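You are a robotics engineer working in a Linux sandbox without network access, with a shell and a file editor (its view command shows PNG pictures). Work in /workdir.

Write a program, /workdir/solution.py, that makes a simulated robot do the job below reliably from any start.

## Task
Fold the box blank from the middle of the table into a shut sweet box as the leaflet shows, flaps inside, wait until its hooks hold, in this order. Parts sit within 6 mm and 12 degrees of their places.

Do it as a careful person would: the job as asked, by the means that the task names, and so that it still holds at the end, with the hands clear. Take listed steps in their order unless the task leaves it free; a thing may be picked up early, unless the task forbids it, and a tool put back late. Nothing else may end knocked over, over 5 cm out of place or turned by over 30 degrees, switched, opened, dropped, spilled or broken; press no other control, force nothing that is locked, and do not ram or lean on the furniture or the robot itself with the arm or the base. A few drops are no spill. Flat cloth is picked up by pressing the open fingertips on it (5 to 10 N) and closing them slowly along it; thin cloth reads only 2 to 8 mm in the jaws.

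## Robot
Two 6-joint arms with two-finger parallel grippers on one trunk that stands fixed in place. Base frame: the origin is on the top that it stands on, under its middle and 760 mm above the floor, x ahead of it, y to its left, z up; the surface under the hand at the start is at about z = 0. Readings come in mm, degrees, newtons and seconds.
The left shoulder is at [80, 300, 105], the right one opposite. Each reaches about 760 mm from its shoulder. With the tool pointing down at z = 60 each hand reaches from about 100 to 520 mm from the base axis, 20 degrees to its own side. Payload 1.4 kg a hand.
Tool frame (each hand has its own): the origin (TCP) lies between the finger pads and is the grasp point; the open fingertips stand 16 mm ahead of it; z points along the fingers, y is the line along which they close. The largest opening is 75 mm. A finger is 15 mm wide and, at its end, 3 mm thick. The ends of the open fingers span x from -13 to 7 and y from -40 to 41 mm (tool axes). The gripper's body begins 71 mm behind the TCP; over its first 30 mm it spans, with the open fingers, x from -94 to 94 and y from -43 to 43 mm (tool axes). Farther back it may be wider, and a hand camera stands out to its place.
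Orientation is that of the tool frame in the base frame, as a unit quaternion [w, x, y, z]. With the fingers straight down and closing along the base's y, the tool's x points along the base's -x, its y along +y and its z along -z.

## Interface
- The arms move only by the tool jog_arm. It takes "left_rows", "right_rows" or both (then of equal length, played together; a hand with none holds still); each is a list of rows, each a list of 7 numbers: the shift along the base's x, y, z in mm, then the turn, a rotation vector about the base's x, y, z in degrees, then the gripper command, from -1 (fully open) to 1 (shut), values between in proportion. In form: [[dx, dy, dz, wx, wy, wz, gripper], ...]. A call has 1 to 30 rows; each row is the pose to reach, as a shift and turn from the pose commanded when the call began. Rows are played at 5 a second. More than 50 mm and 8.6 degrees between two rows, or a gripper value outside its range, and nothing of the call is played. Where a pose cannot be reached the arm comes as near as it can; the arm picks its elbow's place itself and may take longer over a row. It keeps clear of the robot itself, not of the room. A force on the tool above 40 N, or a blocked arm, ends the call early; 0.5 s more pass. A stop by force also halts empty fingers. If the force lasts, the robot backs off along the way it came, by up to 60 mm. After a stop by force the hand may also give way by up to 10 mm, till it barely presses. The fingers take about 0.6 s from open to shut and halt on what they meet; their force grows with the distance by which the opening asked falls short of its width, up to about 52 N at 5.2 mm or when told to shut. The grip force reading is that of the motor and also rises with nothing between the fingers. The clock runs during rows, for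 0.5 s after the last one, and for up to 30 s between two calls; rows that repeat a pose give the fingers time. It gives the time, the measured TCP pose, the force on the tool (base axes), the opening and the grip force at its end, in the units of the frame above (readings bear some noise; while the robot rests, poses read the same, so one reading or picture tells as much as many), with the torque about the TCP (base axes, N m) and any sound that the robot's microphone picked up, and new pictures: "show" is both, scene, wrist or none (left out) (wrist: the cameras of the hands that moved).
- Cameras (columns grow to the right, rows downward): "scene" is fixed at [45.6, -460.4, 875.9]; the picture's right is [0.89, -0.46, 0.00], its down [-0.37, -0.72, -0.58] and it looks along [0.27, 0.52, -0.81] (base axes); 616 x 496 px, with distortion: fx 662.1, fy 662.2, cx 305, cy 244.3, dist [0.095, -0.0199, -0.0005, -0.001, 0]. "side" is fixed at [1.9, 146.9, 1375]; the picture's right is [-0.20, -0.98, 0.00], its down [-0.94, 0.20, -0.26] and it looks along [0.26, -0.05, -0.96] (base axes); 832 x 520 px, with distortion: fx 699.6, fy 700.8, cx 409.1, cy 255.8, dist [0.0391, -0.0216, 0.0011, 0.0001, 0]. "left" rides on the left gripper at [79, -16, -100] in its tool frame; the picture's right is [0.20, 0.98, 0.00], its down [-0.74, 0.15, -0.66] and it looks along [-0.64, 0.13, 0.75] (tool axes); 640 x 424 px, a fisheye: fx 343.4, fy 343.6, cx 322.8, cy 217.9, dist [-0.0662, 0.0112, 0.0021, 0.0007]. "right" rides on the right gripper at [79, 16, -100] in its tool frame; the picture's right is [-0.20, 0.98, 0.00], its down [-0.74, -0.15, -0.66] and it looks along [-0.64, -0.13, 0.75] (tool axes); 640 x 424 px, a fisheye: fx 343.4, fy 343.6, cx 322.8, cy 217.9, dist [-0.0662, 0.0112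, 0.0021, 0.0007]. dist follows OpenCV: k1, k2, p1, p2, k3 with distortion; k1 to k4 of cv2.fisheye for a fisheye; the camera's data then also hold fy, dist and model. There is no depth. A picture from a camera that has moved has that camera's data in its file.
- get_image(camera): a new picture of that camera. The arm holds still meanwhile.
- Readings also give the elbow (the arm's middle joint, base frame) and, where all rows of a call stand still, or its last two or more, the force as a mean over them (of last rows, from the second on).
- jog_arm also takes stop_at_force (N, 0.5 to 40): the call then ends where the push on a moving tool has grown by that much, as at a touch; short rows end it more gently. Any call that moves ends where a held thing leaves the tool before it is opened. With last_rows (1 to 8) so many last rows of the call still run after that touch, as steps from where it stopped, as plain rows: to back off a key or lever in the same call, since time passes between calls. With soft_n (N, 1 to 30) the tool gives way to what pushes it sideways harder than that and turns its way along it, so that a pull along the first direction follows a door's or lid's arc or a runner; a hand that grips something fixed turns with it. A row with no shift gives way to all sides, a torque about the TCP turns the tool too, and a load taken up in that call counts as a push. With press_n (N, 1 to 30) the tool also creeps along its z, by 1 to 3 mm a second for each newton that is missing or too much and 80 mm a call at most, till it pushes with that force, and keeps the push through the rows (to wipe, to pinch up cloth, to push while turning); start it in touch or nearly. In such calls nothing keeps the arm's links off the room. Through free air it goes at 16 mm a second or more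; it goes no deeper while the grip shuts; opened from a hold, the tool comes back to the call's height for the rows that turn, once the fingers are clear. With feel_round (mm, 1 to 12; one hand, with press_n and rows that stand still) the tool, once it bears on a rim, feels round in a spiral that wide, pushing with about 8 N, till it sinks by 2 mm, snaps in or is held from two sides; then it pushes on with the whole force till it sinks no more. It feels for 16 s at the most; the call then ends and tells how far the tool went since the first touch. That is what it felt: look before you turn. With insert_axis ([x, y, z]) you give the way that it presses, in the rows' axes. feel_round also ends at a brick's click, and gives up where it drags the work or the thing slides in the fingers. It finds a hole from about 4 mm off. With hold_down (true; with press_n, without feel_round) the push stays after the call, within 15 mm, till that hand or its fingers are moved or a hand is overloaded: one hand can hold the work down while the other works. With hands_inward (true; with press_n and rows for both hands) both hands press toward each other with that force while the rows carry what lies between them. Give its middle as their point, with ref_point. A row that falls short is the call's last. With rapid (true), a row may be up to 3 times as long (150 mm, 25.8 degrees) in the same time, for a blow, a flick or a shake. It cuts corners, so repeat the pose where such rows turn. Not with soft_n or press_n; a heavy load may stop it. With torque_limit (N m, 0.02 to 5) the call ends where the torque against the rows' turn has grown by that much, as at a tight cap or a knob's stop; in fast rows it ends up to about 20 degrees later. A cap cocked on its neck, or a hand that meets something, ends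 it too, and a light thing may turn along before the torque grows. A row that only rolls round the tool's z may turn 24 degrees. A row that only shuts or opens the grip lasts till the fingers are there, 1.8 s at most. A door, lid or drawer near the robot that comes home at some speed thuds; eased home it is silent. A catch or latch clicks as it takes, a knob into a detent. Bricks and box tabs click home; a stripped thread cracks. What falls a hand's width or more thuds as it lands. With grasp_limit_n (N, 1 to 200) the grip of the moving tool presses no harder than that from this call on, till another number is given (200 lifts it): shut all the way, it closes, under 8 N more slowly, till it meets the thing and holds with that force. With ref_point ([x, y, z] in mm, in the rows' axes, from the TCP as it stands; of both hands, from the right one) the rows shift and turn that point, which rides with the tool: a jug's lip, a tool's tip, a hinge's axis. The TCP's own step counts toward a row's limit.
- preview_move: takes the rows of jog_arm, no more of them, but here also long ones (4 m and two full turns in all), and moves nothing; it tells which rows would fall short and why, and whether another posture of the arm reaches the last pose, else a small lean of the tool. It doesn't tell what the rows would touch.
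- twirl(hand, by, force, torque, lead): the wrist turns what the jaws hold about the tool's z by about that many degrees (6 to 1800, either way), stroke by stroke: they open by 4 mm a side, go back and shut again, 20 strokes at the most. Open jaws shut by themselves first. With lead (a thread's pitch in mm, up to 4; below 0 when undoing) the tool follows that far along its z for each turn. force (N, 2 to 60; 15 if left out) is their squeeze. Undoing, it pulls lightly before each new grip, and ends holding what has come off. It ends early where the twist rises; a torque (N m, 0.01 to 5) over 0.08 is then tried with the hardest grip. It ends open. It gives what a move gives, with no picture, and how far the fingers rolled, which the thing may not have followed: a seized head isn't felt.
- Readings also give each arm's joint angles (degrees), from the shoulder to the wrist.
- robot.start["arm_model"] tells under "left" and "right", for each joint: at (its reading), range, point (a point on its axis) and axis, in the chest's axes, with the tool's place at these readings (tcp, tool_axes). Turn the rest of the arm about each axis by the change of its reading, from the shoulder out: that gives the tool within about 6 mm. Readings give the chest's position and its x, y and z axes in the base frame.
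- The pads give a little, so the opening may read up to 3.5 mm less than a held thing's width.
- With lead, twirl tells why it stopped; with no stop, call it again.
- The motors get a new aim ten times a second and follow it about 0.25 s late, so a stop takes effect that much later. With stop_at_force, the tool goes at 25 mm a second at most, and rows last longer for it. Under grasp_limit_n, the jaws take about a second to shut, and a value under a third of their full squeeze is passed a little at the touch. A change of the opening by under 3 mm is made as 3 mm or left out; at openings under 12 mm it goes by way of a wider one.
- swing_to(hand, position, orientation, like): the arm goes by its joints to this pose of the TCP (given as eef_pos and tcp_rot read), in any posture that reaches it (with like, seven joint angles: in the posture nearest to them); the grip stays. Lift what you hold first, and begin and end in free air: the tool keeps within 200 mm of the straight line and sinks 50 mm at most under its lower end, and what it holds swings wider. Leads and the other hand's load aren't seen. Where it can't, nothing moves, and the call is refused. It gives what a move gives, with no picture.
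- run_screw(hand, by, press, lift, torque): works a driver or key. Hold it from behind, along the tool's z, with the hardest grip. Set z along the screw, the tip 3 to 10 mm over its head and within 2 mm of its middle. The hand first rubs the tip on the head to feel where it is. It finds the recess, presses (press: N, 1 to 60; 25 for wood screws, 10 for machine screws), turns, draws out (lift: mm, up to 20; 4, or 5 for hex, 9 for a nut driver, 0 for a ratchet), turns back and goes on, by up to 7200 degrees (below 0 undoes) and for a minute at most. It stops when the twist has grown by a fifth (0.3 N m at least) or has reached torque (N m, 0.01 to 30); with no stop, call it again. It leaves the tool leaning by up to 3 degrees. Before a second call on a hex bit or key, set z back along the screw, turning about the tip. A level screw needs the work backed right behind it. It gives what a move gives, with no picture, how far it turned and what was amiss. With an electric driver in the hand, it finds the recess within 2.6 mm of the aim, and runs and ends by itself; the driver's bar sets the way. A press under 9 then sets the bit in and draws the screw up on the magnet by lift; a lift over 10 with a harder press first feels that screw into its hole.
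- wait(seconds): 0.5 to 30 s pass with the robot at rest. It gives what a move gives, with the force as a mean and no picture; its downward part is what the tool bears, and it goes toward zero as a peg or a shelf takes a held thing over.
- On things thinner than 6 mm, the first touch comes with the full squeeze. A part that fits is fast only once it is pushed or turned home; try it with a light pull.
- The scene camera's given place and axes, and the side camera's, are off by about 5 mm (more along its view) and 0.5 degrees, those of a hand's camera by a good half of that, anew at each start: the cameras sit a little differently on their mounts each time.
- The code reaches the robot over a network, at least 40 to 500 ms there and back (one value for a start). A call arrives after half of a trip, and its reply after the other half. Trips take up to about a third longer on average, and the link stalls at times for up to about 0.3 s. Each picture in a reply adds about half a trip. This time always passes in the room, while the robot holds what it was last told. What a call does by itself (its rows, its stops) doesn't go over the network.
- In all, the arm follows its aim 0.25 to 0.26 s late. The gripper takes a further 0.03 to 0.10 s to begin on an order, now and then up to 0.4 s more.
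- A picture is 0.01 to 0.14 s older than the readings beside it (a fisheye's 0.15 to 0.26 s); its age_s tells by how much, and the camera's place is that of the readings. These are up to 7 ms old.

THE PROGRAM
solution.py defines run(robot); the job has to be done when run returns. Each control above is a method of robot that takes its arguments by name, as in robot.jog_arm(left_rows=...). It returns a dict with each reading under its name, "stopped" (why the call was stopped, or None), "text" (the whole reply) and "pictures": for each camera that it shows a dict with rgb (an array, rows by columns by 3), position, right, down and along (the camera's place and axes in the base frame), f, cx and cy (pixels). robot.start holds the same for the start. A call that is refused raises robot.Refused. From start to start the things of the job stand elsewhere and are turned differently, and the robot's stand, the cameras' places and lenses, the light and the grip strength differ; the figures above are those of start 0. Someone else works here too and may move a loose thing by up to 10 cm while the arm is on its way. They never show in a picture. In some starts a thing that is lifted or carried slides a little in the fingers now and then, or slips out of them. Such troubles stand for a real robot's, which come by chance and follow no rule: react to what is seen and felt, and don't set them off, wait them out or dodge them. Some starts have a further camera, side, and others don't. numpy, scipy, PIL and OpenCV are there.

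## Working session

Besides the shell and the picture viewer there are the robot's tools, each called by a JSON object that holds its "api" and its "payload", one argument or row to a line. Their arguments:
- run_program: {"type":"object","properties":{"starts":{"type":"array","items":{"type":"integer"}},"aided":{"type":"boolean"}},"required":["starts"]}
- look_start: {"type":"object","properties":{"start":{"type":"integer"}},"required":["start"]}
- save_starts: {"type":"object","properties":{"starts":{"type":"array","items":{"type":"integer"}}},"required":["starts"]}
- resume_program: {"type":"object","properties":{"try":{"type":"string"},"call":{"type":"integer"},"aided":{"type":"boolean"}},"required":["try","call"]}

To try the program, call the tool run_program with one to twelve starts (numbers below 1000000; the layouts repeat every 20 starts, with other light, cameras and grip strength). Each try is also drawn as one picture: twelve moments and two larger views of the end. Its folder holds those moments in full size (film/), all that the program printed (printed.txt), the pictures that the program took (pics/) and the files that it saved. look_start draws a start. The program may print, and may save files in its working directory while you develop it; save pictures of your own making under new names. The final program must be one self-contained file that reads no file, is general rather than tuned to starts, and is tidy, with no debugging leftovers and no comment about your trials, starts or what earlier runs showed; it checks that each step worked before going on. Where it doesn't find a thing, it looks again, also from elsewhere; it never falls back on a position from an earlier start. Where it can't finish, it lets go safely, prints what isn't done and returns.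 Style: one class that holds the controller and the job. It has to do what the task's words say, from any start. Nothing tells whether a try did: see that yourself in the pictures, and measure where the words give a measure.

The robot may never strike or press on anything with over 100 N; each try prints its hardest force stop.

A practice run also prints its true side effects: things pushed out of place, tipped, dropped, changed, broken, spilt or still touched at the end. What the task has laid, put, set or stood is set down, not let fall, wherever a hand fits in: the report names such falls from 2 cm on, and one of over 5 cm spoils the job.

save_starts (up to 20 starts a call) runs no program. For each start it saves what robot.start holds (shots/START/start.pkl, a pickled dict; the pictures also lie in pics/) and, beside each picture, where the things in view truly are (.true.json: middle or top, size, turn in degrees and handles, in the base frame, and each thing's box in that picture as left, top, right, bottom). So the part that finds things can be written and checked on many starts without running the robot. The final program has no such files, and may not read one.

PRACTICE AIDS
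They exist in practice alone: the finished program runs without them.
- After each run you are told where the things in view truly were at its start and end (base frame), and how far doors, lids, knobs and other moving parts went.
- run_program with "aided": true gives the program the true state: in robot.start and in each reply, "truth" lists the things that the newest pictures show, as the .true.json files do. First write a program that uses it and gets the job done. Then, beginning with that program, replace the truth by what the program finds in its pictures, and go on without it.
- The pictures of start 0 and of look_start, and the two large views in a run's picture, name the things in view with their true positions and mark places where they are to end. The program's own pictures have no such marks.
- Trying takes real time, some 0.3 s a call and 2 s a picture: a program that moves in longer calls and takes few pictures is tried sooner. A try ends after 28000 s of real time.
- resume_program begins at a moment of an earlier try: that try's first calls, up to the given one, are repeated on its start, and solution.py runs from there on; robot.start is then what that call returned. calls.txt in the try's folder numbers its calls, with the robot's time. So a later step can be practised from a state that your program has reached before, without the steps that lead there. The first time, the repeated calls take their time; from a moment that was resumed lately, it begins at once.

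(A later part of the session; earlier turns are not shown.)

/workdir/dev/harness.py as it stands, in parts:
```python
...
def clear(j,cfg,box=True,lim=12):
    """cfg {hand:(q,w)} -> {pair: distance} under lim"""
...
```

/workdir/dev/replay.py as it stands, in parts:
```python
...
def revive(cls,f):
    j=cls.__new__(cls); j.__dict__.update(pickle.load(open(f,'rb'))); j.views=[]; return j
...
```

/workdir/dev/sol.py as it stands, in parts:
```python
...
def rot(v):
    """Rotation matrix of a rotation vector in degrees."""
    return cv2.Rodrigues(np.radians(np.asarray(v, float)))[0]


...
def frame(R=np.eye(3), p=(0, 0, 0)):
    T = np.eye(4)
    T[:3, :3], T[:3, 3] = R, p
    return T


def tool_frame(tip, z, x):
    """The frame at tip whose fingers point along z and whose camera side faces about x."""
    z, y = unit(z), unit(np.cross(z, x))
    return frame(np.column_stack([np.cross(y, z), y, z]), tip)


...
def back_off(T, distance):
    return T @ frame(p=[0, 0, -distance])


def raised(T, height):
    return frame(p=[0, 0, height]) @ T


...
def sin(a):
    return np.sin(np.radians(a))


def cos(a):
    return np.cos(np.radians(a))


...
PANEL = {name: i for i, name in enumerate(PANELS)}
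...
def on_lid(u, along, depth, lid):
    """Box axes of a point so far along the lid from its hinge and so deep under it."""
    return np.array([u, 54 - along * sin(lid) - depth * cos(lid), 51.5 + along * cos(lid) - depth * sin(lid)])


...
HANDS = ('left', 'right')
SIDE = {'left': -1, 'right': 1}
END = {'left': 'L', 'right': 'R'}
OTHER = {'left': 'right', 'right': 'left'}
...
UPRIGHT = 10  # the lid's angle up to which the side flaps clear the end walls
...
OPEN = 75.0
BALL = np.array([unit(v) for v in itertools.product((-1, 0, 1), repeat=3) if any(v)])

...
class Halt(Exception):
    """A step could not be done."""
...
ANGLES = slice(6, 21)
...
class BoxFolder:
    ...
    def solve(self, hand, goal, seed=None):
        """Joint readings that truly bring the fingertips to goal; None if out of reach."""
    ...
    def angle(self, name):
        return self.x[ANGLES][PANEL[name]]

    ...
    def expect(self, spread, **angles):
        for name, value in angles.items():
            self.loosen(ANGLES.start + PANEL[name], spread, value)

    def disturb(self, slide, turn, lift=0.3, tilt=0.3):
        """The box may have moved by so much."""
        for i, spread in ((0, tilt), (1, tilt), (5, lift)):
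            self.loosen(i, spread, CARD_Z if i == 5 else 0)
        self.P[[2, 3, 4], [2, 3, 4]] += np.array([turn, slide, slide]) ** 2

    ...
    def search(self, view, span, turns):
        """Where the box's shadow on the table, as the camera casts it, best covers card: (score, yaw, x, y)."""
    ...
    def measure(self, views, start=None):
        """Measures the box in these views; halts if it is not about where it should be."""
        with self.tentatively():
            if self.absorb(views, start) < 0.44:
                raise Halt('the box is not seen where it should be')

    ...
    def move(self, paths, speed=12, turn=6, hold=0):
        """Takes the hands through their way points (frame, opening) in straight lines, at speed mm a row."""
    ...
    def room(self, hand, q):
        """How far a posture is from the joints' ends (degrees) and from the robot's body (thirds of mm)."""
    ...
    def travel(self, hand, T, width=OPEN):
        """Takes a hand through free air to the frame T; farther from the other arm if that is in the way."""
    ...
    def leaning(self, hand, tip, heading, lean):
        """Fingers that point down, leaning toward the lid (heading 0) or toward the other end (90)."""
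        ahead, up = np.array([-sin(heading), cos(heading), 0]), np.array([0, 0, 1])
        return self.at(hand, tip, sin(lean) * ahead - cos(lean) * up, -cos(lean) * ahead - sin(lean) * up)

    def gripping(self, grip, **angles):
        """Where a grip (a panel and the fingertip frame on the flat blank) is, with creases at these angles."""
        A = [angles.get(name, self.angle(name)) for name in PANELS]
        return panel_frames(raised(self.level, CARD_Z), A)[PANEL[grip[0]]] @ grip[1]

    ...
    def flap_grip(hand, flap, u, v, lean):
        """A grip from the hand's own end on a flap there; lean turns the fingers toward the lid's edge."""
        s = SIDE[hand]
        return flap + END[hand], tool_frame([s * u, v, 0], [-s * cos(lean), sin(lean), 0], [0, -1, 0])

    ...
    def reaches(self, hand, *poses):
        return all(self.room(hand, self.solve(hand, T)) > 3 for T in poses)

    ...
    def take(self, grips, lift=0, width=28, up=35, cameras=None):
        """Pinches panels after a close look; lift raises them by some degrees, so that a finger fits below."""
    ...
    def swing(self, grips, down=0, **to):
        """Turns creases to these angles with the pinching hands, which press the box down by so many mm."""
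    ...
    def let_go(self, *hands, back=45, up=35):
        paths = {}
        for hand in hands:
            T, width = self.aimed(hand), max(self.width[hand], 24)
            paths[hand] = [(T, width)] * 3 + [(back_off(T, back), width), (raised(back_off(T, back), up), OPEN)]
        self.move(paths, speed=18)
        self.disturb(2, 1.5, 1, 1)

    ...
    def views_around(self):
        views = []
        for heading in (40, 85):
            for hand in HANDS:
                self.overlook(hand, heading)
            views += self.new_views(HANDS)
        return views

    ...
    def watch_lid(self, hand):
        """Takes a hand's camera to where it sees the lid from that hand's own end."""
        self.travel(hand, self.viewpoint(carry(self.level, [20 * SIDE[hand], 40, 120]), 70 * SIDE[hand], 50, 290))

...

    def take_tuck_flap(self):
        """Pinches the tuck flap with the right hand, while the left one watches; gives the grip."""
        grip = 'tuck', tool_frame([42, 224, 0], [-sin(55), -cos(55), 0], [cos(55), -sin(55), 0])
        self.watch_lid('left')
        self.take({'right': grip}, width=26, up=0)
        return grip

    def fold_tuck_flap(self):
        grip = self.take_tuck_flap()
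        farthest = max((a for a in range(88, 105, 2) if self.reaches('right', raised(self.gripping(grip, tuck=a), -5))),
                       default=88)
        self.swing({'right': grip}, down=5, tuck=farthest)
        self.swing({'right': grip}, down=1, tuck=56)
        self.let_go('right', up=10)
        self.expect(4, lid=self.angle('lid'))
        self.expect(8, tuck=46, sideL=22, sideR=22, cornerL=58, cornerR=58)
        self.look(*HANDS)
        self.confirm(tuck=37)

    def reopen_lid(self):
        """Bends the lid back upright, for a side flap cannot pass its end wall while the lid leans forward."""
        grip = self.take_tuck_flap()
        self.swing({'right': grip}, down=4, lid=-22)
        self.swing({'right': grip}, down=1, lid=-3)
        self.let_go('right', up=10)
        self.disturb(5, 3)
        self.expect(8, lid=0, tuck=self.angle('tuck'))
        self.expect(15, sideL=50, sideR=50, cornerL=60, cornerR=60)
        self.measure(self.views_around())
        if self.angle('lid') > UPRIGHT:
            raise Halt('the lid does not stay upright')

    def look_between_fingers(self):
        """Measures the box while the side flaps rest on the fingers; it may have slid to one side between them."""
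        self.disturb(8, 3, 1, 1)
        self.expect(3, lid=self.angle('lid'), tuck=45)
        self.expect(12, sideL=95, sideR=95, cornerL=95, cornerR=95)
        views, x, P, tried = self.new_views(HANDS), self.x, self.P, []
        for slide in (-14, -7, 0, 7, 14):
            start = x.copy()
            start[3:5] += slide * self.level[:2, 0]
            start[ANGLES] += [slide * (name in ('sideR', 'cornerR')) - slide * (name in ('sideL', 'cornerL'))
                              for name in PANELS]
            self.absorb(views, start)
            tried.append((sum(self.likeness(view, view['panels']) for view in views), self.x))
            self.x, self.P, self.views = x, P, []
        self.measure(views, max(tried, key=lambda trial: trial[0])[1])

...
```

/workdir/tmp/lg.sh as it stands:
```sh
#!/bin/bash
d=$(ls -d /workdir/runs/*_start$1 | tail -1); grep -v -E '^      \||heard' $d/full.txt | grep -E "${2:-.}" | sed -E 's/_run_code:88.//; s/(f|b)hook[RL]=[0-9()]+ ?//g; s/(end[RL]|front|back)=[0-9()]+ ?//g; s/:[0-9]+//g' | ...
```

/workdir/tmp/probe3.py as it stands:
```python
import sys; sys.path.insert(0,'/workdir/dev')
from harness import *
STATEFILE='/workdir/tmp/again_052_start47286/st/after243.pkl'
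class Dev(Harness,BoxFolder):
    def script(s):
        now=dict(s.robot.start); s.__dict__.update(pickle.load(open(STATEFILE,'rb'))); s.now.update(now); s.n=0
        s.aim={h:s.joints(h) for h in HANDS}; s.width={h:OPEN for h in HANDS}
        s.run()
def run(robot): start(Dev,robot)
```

{"api": "resume_program", "payload": {
  "try": "052_start47286",
  "call": 251,
  "aided": true
}}

```text
start 47286: the program ran to its end; ended at 957 s after 234 calls; force stops 0; side effects: none; picture: runs/057_start47286/film.png
truly, at the start (base frame, mm): box blank middle [290.0, -10.0, 1.0], turned -81.0 degrees; far front hook tab middle [426.0, 342.0, 26.0], turned to 20.0 degrees (shut 90.0, open 0.0); far lid corner tab middle [359.0, 224.0, 14.0], turned to 16.0 degrees (shut 90.0, open 0.0); far front hook tab middle [355.0, 400.0, 12.0], turned to -0.0 degrees (shut 90.0, open 0.0); far end wall middle [478.0, 396.0, 25.0], turned to 22.0 degrees (shut 90.0, open 0.0); front wall middle [342.0, 408.0, 20.0], turned to 13.0 degrees (shut 90.0, open 0.0); mobile phone middle [311.0, -378.0, 5.0], turned -93.0 degrees; near lid corner tab middle [343.0, 399.0, 3.0], turned to 0.0 degrees (shut 90.0, open 0.0); near lid corner tab middle [334.0, 395.0, 2.0], turned to 0.0 degrees (shut 90.0, open 0.0); near lid corner tab middle [337.0, 410.0, 4.0], turned to 0.0 degrees (shut 90.0, open 0.0); far lid side flap middle [367.0, 161.0, 11.0], turned to 33.9 degrees (shut 90.0, open 0.0); near lid corner tab middle [300.0, 392.0, 1.0], turned to 0.0 degrees (shut 90.0, open 0.0); tuck flap middle [256.0, 210.0, 9.0], turned to 34.0 degrees (shut 90.0, open 0.0); box blank middle [392.0, 468.0, 16.0], turned -130.0 degrees; near lid side flap middle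 [603.0, -261.0, 139.0], turned to 88.7 degrees (shut 90.0, open 0.0); front wall middle [322.0, 462.0, 14.0], turned to -0.0 degrees (shut 90.0, open 0.0)
truly, at the end (base frame, mm): box blank middle [319.0, -54.0, 1.0], turned -159.0 degrees; far front hook tab middle [426.0, 342.0, 26.0], turned to 20.0 degrees (shut 90.0, open 0.0); front wall middle [342.0, 408.0, 20.0], turned to 13.0 degrees (shut 90.0, open 0.0); far front hook tab middle [355.0, 400.0, 12.0], turned to -0.0 degrees (shut 90.0, open 0.0); near lid corner tab middle [343.0, 399.0, 3.0], turned to 0.0 degrees (shut 90.0, open 0.0); far end wall middle [478.0, 396.0, 25.0], turned to 22.0 degrees (shut 90.0, open 0.0); near lid corner tab middle [334.0, 395.0, 2.0], turned to 0.0 degrees (shut 90.0, open 0.0); mobile phone middle [311.0, -378.0, 5.0], turned -93.0 degrees; near lid corner tab middle [337.0, 410.0, 4.0], turned to 0.0 degrees (shut 90.0, open 0.0); near lid corner tab middle [300.0, 392.0, 1.0], turned to 0.0 degrees (shut 90.0, open 0.0); far lid corner tab middle [349.0, -142.0, 146.0], turned to 64.0 degrees (shut 90.0, open 0.0); box blank middle [392.0, 468.0, 16.0], turned -130.0 degrees; front wall middle [322.0, 462.0, 14.0], turned to -0.0 degrees (shut 90.0, open 0.0); far lid side flap middle [369.0, -129.0, 96.0], turned to 88.3 degrees (shut 90.0, open 0.0); near lid side flap middle [603.0, -261.0, 139.0], turned to 88.7 degrees (shut 90.0, open 0.0); near front hook tab middle [264.0, 478.0, 30.0], turned to 36.0 degrees (shut 90.0, open 0.0)
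truly, parts that move: far front hook tab turns from 90 (shut) to 0 (open) degrees: 20 at the start, 20 to 20 on the way, 20 at the end; far lid corner tab turns from 90 (shut) to 0 (open) degrees: 16 at the start, 16 to 112.9 on the way, 64 at the end; far front hook tab turns from 90 (shut) to 0 (open) degrees: -0 at the start, -0 to -0 on the way, -0 at the end; far end wall turns from 90 (shut) to 0 (open) degrees: 22 at the start, 22 to 89.7 on the way, 22 at the end; front wall turns from 90 (shut) to 0 (open) degrees: 13 at the start, 13 to 13 on the way, 13 at the end; near lid corner tab turns from 90 (shut) to 0 (open) degrees: 0 at the start, 0 to 0 on the way, 0 at the end; near lid corner tab turns from 90 (shut) to 0 (open) degrees: 0 at the start, 0 to 0 on the way, 0 at the end; near lid corner tab turns from 90 (shut) to 0 (open) degrees: 0 at the start, 0 to 0 on the way, 0 at the end
Could not fold the side flaps: the box is not seen where it should be.
Could not fold the side flaps: the box is not seen where it should be.
Could not fold the side flaps: the right hand cannot reach [ 345. -146.  176.].
Could not fold the side flaps: the right hand cannot reach [ 344. -146.  176.].
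Could not fold the side flaps: the right hand cannot reach [ 344. -146.  176.].
Could not fold the side flaps: the right hand cannot reach [ 344. -146.  176.].
Could not fold the side flaps: the right hand cannot reach [ 343. -146.  176.].
Could not fold the side flaps: the right hand cannot reach [ 343. -146.  176.].
Could not fold the side flaps: the right hand cannot reach [ 342. -147.  176.].
Could not fold the side flaps: the right hand cannot reach [ 342. -147.  176.].
Not done: fold the side flaps, lower the lid, tuck the lid in, shut the lid.
```

```bash
cd /workdir; cp dev/sol_v7.py solution.py; tmp/lg.sh 47286 '^==' | grep -v travel
```

```text
== #12   seen 0.82 find/recognise 
== #12 FOUND done=6 [-80.4 264.2 -35. ]
== #16   seen 0.73 take_tuck_flap/take 
== #17 t=540 take_tuck_flap/take 250 -35 1 y-80 t0 
== #18 t=542 take_tuck_flap/take 251 -35 1 y-80 t0 tuck=49
== #19 t=544 reopen_lid/swing 260 -33 27 y-80 t29 tuck=38
== #20 t=545 reopen_lid/swing 281 -29 6 y-80 t3 tuck=29
== #21 t=548 reopen_lid/let_go 283 -48 1 y-78 t0 tuck=37
== #31   seen 0.40 fold_side_flaps/reopen_lid cornerR=75(88) sideR=77(88) tuck=53(37) lid=11(20)
== #31 HALT step 6: the box is not seen where it should be
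== #32 t=566 withdraw/withdraw 283 -48 1 y-78 t0 
== #33 t=568 withdraw/withdraw 283 -48 1 y-78 t0 
== #49   seen 0.83 find/recognise 
== #49 FOUND done=6 [-78.6 296.8 -47.7]
== #53   seen 0.71 take_tuck_flap/take 
== #54 t=615 take_tuck_flap/take 283 -48 1 y-78 t0 
== #55 t=617 take_tuck_flap/take 283 -48 1 y-78 t0 
== #56 t=619 reopen_lid/swing 289 -45 28 y-78 t30 tuck=27
== #57 t=620 reopen_lid/swing 303 -44 10 y-79 t8 cornerR=66 tuck=23
== #58 t=623 reopen_lid/let_go 319 -54 1 y-69 t0 cornerR=64 tuck=39
== #68   seen 0.21 fold_side_flaps/reopen_lid sideL=59(43) cornerR=78(64) sideR=80(88) tuck=31(39) lid=-1(19)
== #68 HALT step 6: the box is not seen where it should be
== #69 t=641 withdraw/withdraw 319 -54 1 y-69 t0 
== #70 t=643 withdraw/withdraw 319 -54 1 y-69 t0 
== #86   seen 0.83 find/recognise cornerR=81(64)
== #86 FOUND done=6 [-69.6 332.6 -53.8]
== #87 HALT step 6: the right hand cannot reach [ 345. -146.  176.]
== #88 t=678 withdraw/withdraw 319 -54 1 y-69 t0 
== #89 t=680 withdraw/let_go 319 -54 1 y-69 t0 
== #90 t=682 withdraw/withdraw 319 -54 1 y-69 t0 
== #106   seen 0.81 find/recognise cornerR=81(64) sideR=83(88)
== #106 FOUND done=6 [-69.7 332.1 -53.6]
== #107 HALT step 6: the right hand cannot reach [ 344. -146.  176.]
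== #108 t=718 withdraw/withdraw 319 -54 1 y-69 t0 
== #109 t=720 withdraw/let_go 319 -54 1 y-69 t0 
== #110 t=721 withdraw/withdraw 319 -54 1 y-69 t0 
== #126   seen 0.80 find/recognise cornerR=81(64) sideR=83(88)
== #126 FOUND done=6 [-69.7 331.9 -53.8]
== #127 HALT step 6: the right hand cannot reach [ 344. -146.  176.]
== #128 t=756 withdraw/withdraw 319 -54 1 y-69 t0 
== #129 t=759 withdraw/let_go 319 -54 1 y-69 t0 
== #130 t=760 withdraw/withdraw 319 -54 1 y-69 t0 
== #146   seen 0.81 find/recognise cornerR=86(64) sideR=82(88)
== #146 FOUND done=6 [-69.7 331.3 -53.8]
== #147 HALT step 6: the right hand cannot reach [ 344. -146.  176.]
== #148 t=794 withdraw/withdraw 319 -54 1 y-69 t0 
== #149 t=796 withdraw/let_go 319 -54 1 y-69 t0 
== #150 t=798 withdraw/withdraw 319 -54 1 y-69 t0 
== #166   seen 0.81 find/recognise cornerR=86(64) sideR=83(88)
== #166 FOUND done=6 [-69.7 331.  -53.6]
== #167 HALT step 6: the right hand cannot reach [ 343. -146.  176.]
== #168 t=832 withdraw/withdraw 319 -54 1 y-69 t0 
== #169 t=834 withdraw/let_go 319 -54 1 y-69 t0 
== #170 t=835 withdraw/withdraw 319 -54 1 y-69 t0 
== #186   seen 0.81 find/recognise cornerR=81(64) sideR=83(88)
== #186 FOUND done=6 [-69.7 330.7 -53.6]
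== #187 HALT step 6: the right hand cannot reach [ 343. -146.  176.]
== #188 t=869 withdraw/withdraw 319 -54 1 y-69 t0 
== #189 t=872 withdraw/let_go 319 -54 1 y-69 t0 
== #190 t=873 withdraw/withdraw 319 -54 1 y-69 t0 
== #206   seen 0.81 find/recognise cornerR=81(64) sideR=83(88)
== #206 FOUND done=6 [-69.8 330.6 -54.4]
== #207 HALT step 6: the right hand cannot reach [ 342. -147.  176.]
== #208 t=906 withdraw/withdraw 319 -54 1 y-69 t0 
== #209 t=909 withdraw/let_go 319 -54 1 y-69 t0 
== #210 t=910 withdraw/withdraw 319 -54 1 y-69 t0 
== #226   seen 0.80 find/recognise cornerR=86(64) sideR=82(88)
== #226 FOUND done=6 [-69.8 330.3 -53.8]
== #227 HALT step 6: the right hand cannot reach [ 342. -147.  176.]
== #228 t=945 withdraw/withdraw 319 -54 1 y-69 t0 
== #229 t=947 withdraw/let_go 319 -54 1 y-69 t0 
== #230 t=948 withdraw/withdraw 319 -54 1 y-69 t0 
== END cornerL=58 sideL=43 tuck=39 lid=19 sideR=88 cornerR=64 
```

```bash
cd /workdir; cat > tmp/pin.py <<'E'
import sys; sys.path.insert(0,'/workdir/dev')
from replay import *
j=revive(BoxFolder,'/workdir/tmp/again_052_start47286/st/after263.pkl')
grip='tuck', tool_frame([42, 224, 0], [-sin(55), -cos(55), 0], [cos(55), -sin(55), 0])
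places=[(-90,270,-15),(-80,262,-38),(-100,262,8),(-85,290,-30)]
print('right reach'); 
for p in places:
    j.x[2:5]=p
    print(p,[ (l,round(j.room('right',j.solve('right',j.gripping(grip,lid=l)))),round(j.room('right',j.solve('right',back_off(j.gripping(grip,lid=l),60))))) for l in(-22,0,20,30,40,50)])
res=[]
for head,lean,roll in itertools.product((20,45,70,90),(45,60),(0,-45,-90,45,90)):
    worst=(99,''); rm=99
    for p,l in itertools.product(places[:3],(20,40)):
        j.x[2:5]=p; j.x[ANGLES][PANEL['lid']]=l
        T=j.leaning('left',[72,-40,46],head,lean)@frame(rot([0,0,roll])); q=j.solve('left',T); rm=min(rm,j.room('left',q))
        if q is None: break
        qr=j.solve('right',j.gripping(grip)); qr=j.aim['right'] if qr is None else qr
        c={k:d for k,d in clear(j,{'left':(q,0),'right':(qr,26)},lim=40).items() if k[0]=='l' and not re.search('l.f/(front|endL|fhookL|floor)',k)}
        worst=min([worst]+[(d,k) for k,d in c.items()])
    if rm>2: res.append((round(worst[0]),round(rm),head,lean,roll,worst[1]))
for r in sorted(res)[::-1][:8]: print(r)
E
python tmp/pin.py
```

```text
right reach
(-90, 270, -15) [(-22, 50, 44), (0, 28, 29), (20, 9, 9), (30, -1, -1), (40, -1, -1), (50, -1, -1)]
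(-80, 262, -38) [(-22, 40, 29), (0, 30, 30), (20, 8, 11), (30, -1, -1), (40, -1, -1), (50, -1, -1)]
(-100, 262, 8) [(-22, 45, 46), (0, 28, 28), (20, 13, 11), (30, 6, 2), (40, -1, -1), (50, -1, -1)]
(-85, 290, -30) [(-22, 43, 37), (0, 31, 33), (20, 10, 10), (30, -1, -1), (40, -1, -1), (50, -1, -1)]
(18, 6, 45, 60, 45, 'l.f/cornerL')
(10, 8, 70, 60, 45, 'l.f/cornerL')
(9, 2, 20, 45, 90, 'l.w4/pole')
(7, 15, 45, 45, 45, 'l.rack/cornerL')
(7, 6, 45, 45, 90, 'l.rack/cornerL')
(7, 6, 20, 45, 45, 'l.f/tuck')
(7, 5, 70, 60, -90, 'l.f/sideL')
(3, 3, 45, 45, -90, 'l.rack/cornerL')
```

```bash
cd /workdir; cat > tmp/pin.py <<'E'
import sys; sys.path.insert(0,'/workdir/dev')
from replay import *
j=revive(BoxFolder,'/workdir/tmp/again_052_start47286/st/after263.pkl')
places=[(-90,270,-15),(-80,262,-38),(-100,262,8),(-85,295,-30)]
def A(**k):
    for n,v in k.items(): j.x[ANGLES][PANEL[n]]=v
res=[]
for lean,cam,v in itertools.product((-60,-40,-20,0,20),(1,-1),(165,)):
    worst=(99,''); rm=99
    for hand,p,l,a in itertools.product(HANDS,places,(-22,20,42),(45,)):
        j.x[2:5]=p; A(lid=l,**{'side'+END[hand]:a,'side'+END[OTHER[hand]]:88,'cornerL':62,'cornerR':62})
        g=j.flap_grip(hand,'side',107,v,lean); g=g[0],g[1]@frame(rot([0,0,90-90*cam]))
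        q=j.solve(hand,j.gripping(g)); rm=min(rm,j.room(hand,q),j.room(hand,j.solve(hand,back_off(j.gripping(g),60))))
        if rm<0: break
        c={k:d for k,d in clear(j,{hand:(q,24),OTHER[hand]:(j.solve(OTHER[hand],tool_frame([400,330*SIDE[hand],135],[.15,0,-1],[-1,0,0])),70)},lim=40).items() if k[0]==hand[0] and not re.search('f/(side|lid)',k)}
        worst=min([worst]+[(d,k+f' lid {l}') for k,d in c.items()])
    res.append((round(worst[0]),round(rm),lean,cam,v,worst[1],hand,p,l))
for r in res: print(r)
res=[]
for head,lean,roll in itertools.product((30,45,60,80),(45,55,65),(0,30,60,-90)):
    worst=(99,''); rm=99
    for hand,p,l in itertools.product(HANDS,places,(20,42)):
        j.x[2:5]=p; A(lid=l,sideL=63,sideR=63)
        T=j.leaning(hand,[72,-42,46],head,lean)@frame(rot([0,0,-SIDE[hand]*roll])); q=j.solve(hand,T); rm=min(rm,j.room(hand,q))
        if q is None: break
        c={k:d for k,d in clear(j,{hand:(q,0),OTHER[hand]:(j.solve(OTHER[hand],tool_frame([400,330*SIDE[hand],135],[.15,0,-1],[-1,0,0])),70)},lim=40).items() if k[0]==hand[0] and not re.search('.f/(front|end|fhook|floor)',k)}
        worst=min([worst]+[(d,k) for k,d in c.items()])
    if rm>2: res.append((round(worst[0]),round(rm),head,lean,roll,worst[1]))
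for r in sorted(res)[::-1][:8]: print(r)
E
time python tmp/pin.py
```

```text
(-6, -2, -60, 1, 165, 'l.f/cornerL lid -22', 'left', (-90, 270, -15), 42)
(99, -1, -60, -1, 165, '', 'left', (-90, 270, -15), -22)
(-4, -3, -40, 1, 165, 'l.f/cornerL lid -22', 'left', (-90, 270, -15), 20)
(99, -1, -40, -1, 165, '', 'left', (-90, 270, -15), -22)
(-2, -1, -20, 1, 165, 'l.f/cornerL lid -22', 'left', (-90, 270, -15), 20)
(99, -1, -20, -1, 165, '', 'left', (-90, 270, -15), -22)
(7, -1, 0, 1, 165, 'l.f/cornerL lid -22', 'left', (-90, 270, -15), 20)
(99, -1, 0, -1, 165, '', 'left', (-90, 270, -15), -22)
(99, -1, 20, 1, 165, '', 'left', (-90, 270, -15), -22)
(99, -1, 20, -1, 165, '', 'left', (-90, 270, -15), -22)
(16, 5, 45, 55, 60, 'l.f/cornerL')
(13, 8, 45, 55, 30, 'r.rack/cornerR')
(12, 2, 30, 55, 30, 'r.rack/tuck')
(10, 8, 60, 55, 60, 'l.f/cornerL')
(10, 6, 30, 45, 60, 'r.rack/tuck')
(7, 11, 60, 55, 30, 'l.f/cornerL')
(7, 10, 45, 45, 60, 'l.f/cornerL')
(7, 4, 60, 55, -90, 'l.rack/cornerL')
real	0m16.076s
user	0m16.167s
sys	0m0.112s
```

```bash
cd /workdir; cat > tmp/pin.py <<'E'
import sys; sys.path.insert(0,'/workdir/dev')
from replay import *
j=revive(BoxFolder,'/workdir/tmp/again_052_start47286/st/after263.pkl')
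places=[(-90,270,-15),(-80,262,-38),(-100,262,8),(-85,295,-30)]
def A(**k):
    for n,v in k.items(): j.x[ANGLES][PANEL[n]]=v
res=[]
for head,lean,roll,u in itertools.product((20,35,50),(55,65,75),(0,30,60,90,-90),(25,)):
    worst={}; rm=99
    for p,l in itertools.product(places,(-22,20,40)):
        j.x[2:5]=p; A(lid=l,sideL=63,sideR=88 if l>15 else 63,cornerR=63,cornerL=63,tuck=47)
        T=j.leaning('right',on_lid(u,68,4,l),head,lean)@frame(rot([0,0,-roll])); q=j.solve('right',T); rm=min(rm,j.room('right',q))
        if l>0: rm=min(rm,j.room('right',j.solve('right',back_off(T,70))))
        if rm<0: break
        ql=j.solve('left',j.leaning('left',[72,-42,46],45,55)@frame(rot([0,0,45])))
        c={k:d for k,d in clear(j,{'right':(q,0),'left':(ql,0)},lim=30).items() if 'r.' in k and not re.search('r.f/lid',k)}
        for k,d in c.items(): worst[k+str(l)]=min(worst.get(k+str(l),99),round(d))
    if rm>1: res.append((min(worst.values()),round(rm),head,lean,roll,u,sorted(worst.items(),key=lambda x:x[1])[:4]))
for r in sorted(res)[::-1][:12]: print(r)
E
time python tmp/pin.py
```

```text
(-7, 12, 50, 55, 30, 25, [('r.f/tuck20', -7), ('r.rack/tuck20', -7), ('r.f/tuck40', -7), ('r.rack/cornerR20', -3)])
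(-7, 7, 35, 55, 30, 25, [('r.rack/tuck20', -7), ('r.f/tuck20', -6), ('r.f/tuck40', -6), ('r.rack/tuck40', -4)])
(-7, 4, 20, 55, 0, 25, [('r.f/tuck20', -7), ('r.rack/tuck20', -7), ('r.f/tuck40', -5), ('r.rack/tuck40', -4)])
(-7, 2, 35, 65, 30, 25, [('r.f/tuck40', -7), ('r.rack/tuck40', -7), ('r.rack/tuck20', -6), ('r.rack/cornerR20', -5)])
(-8, 19, 50, 55, 60, 25, [('r.rack/tuck20', -8), ('r.f/tuck40', -7), ('r.rack/tuck40', -4), ('r.f/tuck20', -3)])
(-8, 16, 50, 55, 90, 25, [('r.f/tuck40', -8), ('r.rack/cornerR40', -8), ('r.rack/tuck40', -7), ('r.rack/tuck20', -6)])
(-8, 2, 35, 55, 60, 25, [('r.rack/tuck20', -8), ('r.f/tuck40', -7), ('r.f/tuck20', -3), ('r.rack/tuck40', -2)])
(-8, 1, 20, 55, 30, 25, [('r.f/tuck40', -8), ('r.rack/tuck20', -7), ('r.f/tuck20', -6), ('r.rack/tuck40', -3)])
(-9, 14, 50, 65, 60, 25, [('r.rack/tuck40', -9), ('r.rack/tuck20', -8), ('r.rack/cornerR20', -8), ('r.rack/cornerR40', -8)])
(-9, 4, 50, 55, 0, 25, [('r.rack/cornerR-22', -9), ('r.rack/tuck20', -9), ('r.rack/cornerR20', -8), ('r.f/tuck20', -7)])
(-9, 3, 35, 75, 30, 25, [('r.rack/tuck40', -9), ('r.f/tuck40', -7), ('r.rack/cornerR40', -7), ('r.rack/cornerR20', -5)])
(-10, 9, 50, 65, 90, 25, [('r.rack/cornerR40', -10), ('r.rack/tuck40', -9), ('r.rack/tuck20', -5), ('r.f/tuck40', -4)])
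real	0m11.044s
user	0m11.199s
sys	0m0.040s
```

```bash
cd /workdir; python - <<'E'
s=open('dev/sol.py').read()
old=s[s.index("    def take_tuck_flap(self):"):s.index("        farthest = max(")]
new='''    def fold_tuck_flap(self):
        grip = TUCK_GRIP
        self.watch_lid('left')
        self.take({'right': grip}, width=26, up=0)
'''
s=s.replace(old,new)
old=s[s.index("    def fold_tuck_flap(self):"):s.index("        self.let_go('right', up=10)\n        self.expect(4, lid")]
new='''    def fold_tuck_flap(self):
        self.watch_lid('left')
        self.take({'right': TUCK_GRIP}, width=26, up=0)
        farthest = max((a for a in range(88, 105, 2)
                        if self.reaches('right', raised(self.gripping(TUCK_GRIP, tuck=a), -5))), default=88)
        self.swing({'right': TUCK_GRIP}, down=5, tuck=farthest)
        self.swing({'right': TUCK_GRIP}, down=1, tuck=56)
'''
s=s.replace(old,new)
old=s[s.index("    def reopen_lid(self):"):s.index("    def look_between_fingers")]
new='''    def reopen_lid(self):
        """Bends the lid back upright by its tuck flap, while a finger on the front wall keeps the box from tipping."""
        def pin(back, up):
            return raised(back_off(self.leaning('left', [72, -42, 45], 45, 55) @ frame(rot([0, 0, 45])), back), up), 0

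        self.travel('left', *pin(40, 15))
        self.take({'right': TUCK_GRIP}, min(64 - self.angle('lid') - self.angle('tuck'), 0), 30, 0, HANDS)
        self.move({'left': [pin(0, 12), pin(0, 0)]}, speed=8)
        self.swing({'right': TUCK_GRIP}, down=2, lid=-24, tuck=50)
        self.swing({'right': TUCK_GRIP}, lid=-4)
        self.let_go('right', up=10)
        self.move({'left': [pin(0, 12), pin(40, 15)]})
        self.disturb(6, 3)
        self.expect(10, lid=0, tuck=45)
        self.expect(15, sideL=50, sideR=50, cornerL=60, cornerR=60)
        self.measure(self.views_around())
        if self.angle('lid') > UPRIGHT:
            raise Halt('the lid does not stay upright')

'''
s=s.replace(old,new)
s=s.replace("BALL = np.array(","TUCK_GRIP = 'tuck', tool_frame([42, 224, 0], [-sin(55), -cos(55), 0], [cos(55), -sin(55), 0])\nBALL = np.array(")
open('dev/sol.py','w').write(s)
E
cat > tmp/d2.py <<'E'
import sys; sys.path.insert(0,'/workdir/dev')
from replay import *
class D(Harness,BoxFolder): dry=True
for lid in (19,35):
    j=revive(D,'/workdir/tmp/again_052_start47286/st/after263.pkl'); j.frames=[]; j.x[ANGLES][PANEL['lid']]=lid
    try: j.reopen_lid()
    except Halt as e: print(e)
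E
python tmp/d2.py | grep -v overlook | cut -c1-170; sed -i 's/^class Dev(Harness,BoxFolder):/class Dev(Harness,BoxFolder):\n    once=True/' tmp/probe3.py; cp tmp/probe3.py solution.py
```

```text
0 reopen_lid:1153/travel:755 l rows 15 margin 13 
1 take:809/travel:755 r rows 11 margin 11 
2 reopen_lid:1154/take:811 r rows 5 margin 13 r.f/cornerR=6 r.f/lid=11
3 reopen_lid:1154/take:812 r rows 2 margin 13 r.f/tuck=-2 r.f/cornerR=5 r.rack/cornerR=5 r.rack/tuck=7 r.f/lid=8
4 reopen_lid:1155 l rows 8 margin 26 l.f/front=-2 r.f/tuck=-0 l.f/endL=1 l.f/fhookL=2 r.f/cornerR=5 r.rack/cornerR=5 r.rack/tuck=7
5 reopen_lid:1156/swing:820 r rows 8 margin 18 r.f/tuck=-4 l.f/front=-2 r.f/cornerR=-1 l.f/endL=1 l.f/fhookL=2 r.f/lid=5 r.rack/cornerR=8
6 reopen_lid:1157/swing:820 r rows 4 margin 34 l.f/front=-2 l.f/endL=1 r.f/tuck=2 l.f/fhookL=2 r.f/cornerR=9 r.rack/cornerR=9 r.rack/tuck=10
7 reopen_lid:1158/let_go:829 r rows 8 margin 34 l.f/front=-2 l.f/endL=1 l.f/fhookL=2 r.f/cornerR=5 r.f/lid=9 r.f/tuck=12
8 reopen_lid:1159 l rows 5 margin 28 l.f/front=6 l.f/endL=8 l.f/fhookL=9 r.f/cornerR=11
0 reopen_lid:1153/travel:755 l rows 16 margin 13 l.rack/pole=-21 l.f/pole=-7
1 take:809/travel:755 r rows 11 margin 8 
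2 reopen_lid:1154/take:811 r rows 5 margin 8 r.f/tuck=5 r.f/cornerR=7
3 reopen_lid:1154/take:812 r rows 2 margin 8 r.f/tuck=-2 r.f/cornerR=7 r.f/lid=8
4 reopen_lid:1155 l rows 8 margin 26 l.f/front=-2 r.f/tuck=-0 l.f/endL=1 l.f/fhookL=2 r.f/cornerR=5 r.rack/cornerR=5 r.rack/tuck=7
5 reopen_lid:1156/swing:820 r rows 10 margin 13 r.f/tuck=-2 l.f/front=-2 r.f/cornerR=-0 l.f/endL=1 l.f/fhookL=2 r.f/lid=6 r.rack/cornerR=10
6 reopen_lid:1157/swing:820 r rows 4 margin 34 l.f/front=-2 l.f/endL=1 r.f/tuck=2 l.f/fhookL=2 r.f/cornerR=9 r.rack/cornerR=9 r.rack/tuck=10
7 reopen_lid:1158/let_go:829 r rows 8 margin 34 l.f/front=-2 l.f/endL=1 l.f/fhookL=2 r.f/cornerR=5 r.f/lid=9 r.f/tuck=12
8 reopen_lid:1159 l rows 5 margin 28 l.f/front=6 l.f/endL=8 l.f/fhookL=9 r.f/cornerR=11
```

{"api": "resume_program", "payload": {
  "try": "052_start47286",
  "call": 251,
  "aided": true
}}

```text
start 47286: the program ran to its end; ended at 721 s after 111 calls; force stops 0; side effects: none; picture: runs/058_start47286/film.png
truly, at the start (base frame, mm): box blank middle [290.0, -10.0, 1.0], turned -81.0 degrees; far front hook tab middle [426.0, 342.0, 26.0], turned to 20.0 degrees (shut 90.0, open 0.0); far lid corner tab middle [359.0, 224.0, 14.0], turned to 16.0 degrees (shut 90.0, open 0.0); far front hook tab middle [355.0, 400.0, 12.0], turned to -0.0 degrees (shut 90.0, open 0.0); far end wall middle [478.0, 396.0, 25.0], turned to 22.0 degrees (shut 90.0, open 0.0); front wall middle [342.0, 408.0, 20.0], turned to 13.0 degrees (shut 90.0, open 0.0); mobile phone middle [311.0, -378.0, 5.0], turned -93.0 degrees; near lid corner tab middle [343.0, 399.0, 3.0], turned to 0.0 degrees (shut 90.0, open 0.0); near lid corner tab middle [334.0, 395.0, 2.0], turned to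 0.0 degrees (shut 90.0, open 0.0); near lid corner tab middle [337.0, 410.0, 4.0], turned to 0.0 degrees (shut 90.0, open 0.0); far lid side flap middle [367.0, 161.0, 11.0], turned to 33.9 degrees (shut 90.0, open 0.0); near lid corner tab middle [300.0, 392.0, 1.0], turned to 0.0 degrees (shut 90.0, open 0.0); tuck flap middle [256.0, 210.0, 9.0], turned to 34.0 degrees (shut 90.0, open 0.0); box blank middle [392.0, 468.0, 16.0], turned -130.0 degrees; near lid side flap middle [603.0, -261.0, 139.0], turned to 88.7 degrees (shut 90.0, open 0.0); front wall middle [322.0, 462.0, 14.0], turned to -0.0 degrees (shut 90.0, open 0.0)
truly, at the end (base frame, mm): box blank middle [251.0, -19.0, 1.0], turned -177.0 degrees; far front hook tab middle [426.0, 342.0, 26.0], turned to 20.0 degrees (shut 90.0, open 0.0); front wall middle [342.0, 408.0, 20.0], turned to 13.0 degrees (shut 90.0, open 0.0); far front hook tab middle [355.0, 400.0, 12.0], turned to -0.0 degrees (shut 90.0, open 0.0); near lid corner tab middle [343.0, 399.0, 3.0], turned to 0.0 degrees (shut 90.0, open 0.0); near lid corner tab middle [334.0, 395.0, 2.0], turned to 0.0 degrees (shut 90.0, open 0.0); mobile phone middle [311.0, -378.0, 5.0], turned -93.0 degrees; near lid corner tab middle [337.0, 410.0, 4.0], turned to 0.0 degrees (shut 90.0, open 0.0); far end wall middle [478.0, 396.0, 25.0], turned to 22.0 degrees (shut 90.0, open 0.0); near lid corner tab middle [300.0, 392.0, 1.0], turned to 0.0 degrees (shut 90.0, open 0.0); box blank middle [392.0, 468.0, 16.0], turned -130.0 degrees; front wall middle [322.0, 462.0, 14.0], turned to -0.0 degrees (shut 90.0, open 0.0); near front hook tab middle [264.0, 478.0, 30.0], turned to 36.0 degrees (shut 90.0, open 0.0); front wall middle [283.0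, 481.0, 12.0], turned to -0.1 degrees (shut 90.0, open 0.0); near lid side flap middle [603.0, -261.0, 139.0], turned to 88.7 degrees (shut 90.0, open 0.0); far back hook tab middle [523.0, 458.0, 23.0], turned to 22.0 degrees (shut 90.0, open 0.0)
truly, parts that move: far front hook tab turns from 90 (shut) to 0 (open) degrees: 20 at the start, 20 to 20 on the way, 20 at the end; far lid corner tab turns from 90 (shut) to 0 (open) degrees: 16 at the start, 16 to 94.5 on the way, 89 at the end; far front hook tab turns from 90 (shut) to 0 (open) degrees: -0 at the start, -0 to -0 on the way, -0 at the end; far end wall turns from 90 (shut) to 0 (open) degrees: 22 at the start, 22 to 89.7 on the way, 22 at the end; front wall turns from 90 (shut) to 0 (open) degrees: 13 at the start, 13 to 13 on the way, 13 at the end; near lid corner tab turns from 90 (shut) to 0 (open) degrees: 0 at the start, 0 to 0 on the way, 0 at the end; near lid corner tab turns from 90 (shut) to 0 (open) degrees: 0 at the start, 0 to 0 on the way, 0 at the end; near lid corner tab turns from 90 (shut) to 0 (open) degrees: 0 at the start, 0 to 0 on the way, 0 at the end
The box is folded and shut.
```

```bash
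cd /workdir; cp dev/sol_v7.py solution.py; tmp/lg.sh 47286 '^==' | grep -v -E 'travel.* t0 $' | head -50
```

```text
== #3 t=506 overlook/travel 250 -35 1 y-80 t0 cornerL=58 sideL=44 tuck=47 lid=20 sideR=88 cornerR=88 
== #12   seen 0.81 find/recognise 
== #12 FOUND done=6 [-80.5 263.8 -35.1]
== #17   seen 0.77 reopen_lid/take 
== #18 t=543 reopen_lid/take 250 -35 1 y-80 t0 
== #19 t=545 reopen_lid/take 251 -34 1 y-80 t0 tuck=44
== #20 t=547 fold_side_flaps/reopen_lid 251 -35 1 y-80 t0 
== #21 t=550 reopen_lid/swing 251 -35 1 y-80 t0 cornerR=64 tuck=52 sideR=60 lid=-24
== #22 t=551 reopen_lid/swing 251 -36 1 y-80 t0 tuck=48 lid=-3
== #23 t=554 reopen_lid/let_go 252 -36 1 y-80 t0 lid=-5
== #24 t=555 fold_side_flaps/reopen_lid 251 -36 1 y-80 t0 
== #34   seen 0.82 fold_side_flaps/reopen_lid 
== #38   seen 0.82 carry_along/take cornerL=48(58)
== #39 t=588 carry_along/take 251 -36 1 y-80 t0 
== #40 t=590 carry_along/take 250 -35 1 y-80 t0 
== #41 t=590 carry_along/swing 250 -35 1 y-80 t0 
== #42 t=592 bring_home/carry_along 254 -14 2 y-89 t1 
== #43 t=593 carry_along/swing 253 -14 1 y-89 t0 
== #44 t=595 carry_along/let_go 253 -14 1 y-89 t0 
== #46   seen 0.72 bring_home/carry_along cornerL=48(58)
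== #56   seen 0.79 fold_side_flaps/bring_home cornerL=48(58)
== #61   seen 0.77 fold_side_flaps cornerL=48(58)
== #62 t=624 fold_side_flaps 253 -14 1 y-89 t0 
== #63 t=627 fold_side_flaps 254 -16 1 y-88 t0 sideL=97 sideR=94 cornerR=94 cornerL=97 tuck=46
== #66   seen 0.78 look_between_fingers/look_between_fingers 
== #67 t=634 fold_side_flaps 254 -17 1 y-88 t0 sideL=100 cornerL=100
== #68 t=638 fold_side_flaps 253 -18 1 y-88 t0 sideL=95 cornerL=95 lid=38 tuck=48
== #69 t=640 fold_side_flaps 253 -18 1 y-88 t0 cornerR=88 cornerL=88 sideL=88 sideR=88 lid=36
== #72   seen 0.69 fold_side_flaps 
== #74 t=650 lower_lid 252 -18 1 y-88 t0 lid=58
== #75 t=652 lower_lid 252 -18 1 y-88 t0 
== #80   seen 0.82 lower_lid/measure_lid 
== #82 t=663 tuck_in 252 -18 1 y-88 t0 
== #84 t=666 tuck_in 253 -18 1 y-88 t0 
== #85 t=668 tuck_in 251 -18 2 y-88 t2 tuck=102 lid=63
== #86 t=671 tuck_in 252 -18 1 y-88 t0 lid=80
== #87 t=673 tuck_in 251 -19 1 y-87 t0 tuck=94
== #88 t=675 tuck_in 251 -19 1 y-87 t0 
== #93   seen 0.81 tuck_in/measure_lid 
== #95 t=685 shut_lid 251 -19 1 y-87 t0 tuck=84 lid=93
== #96 t=687 shut_lid 251 -19 1 y-87 t0 
== #108   seen 0.78 shut_lid sideL=75(89) sideR=77(89)
== END cornerL=89 sideL=89 tuck=84 lid=93 sideR=89 cornerR=89 
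```

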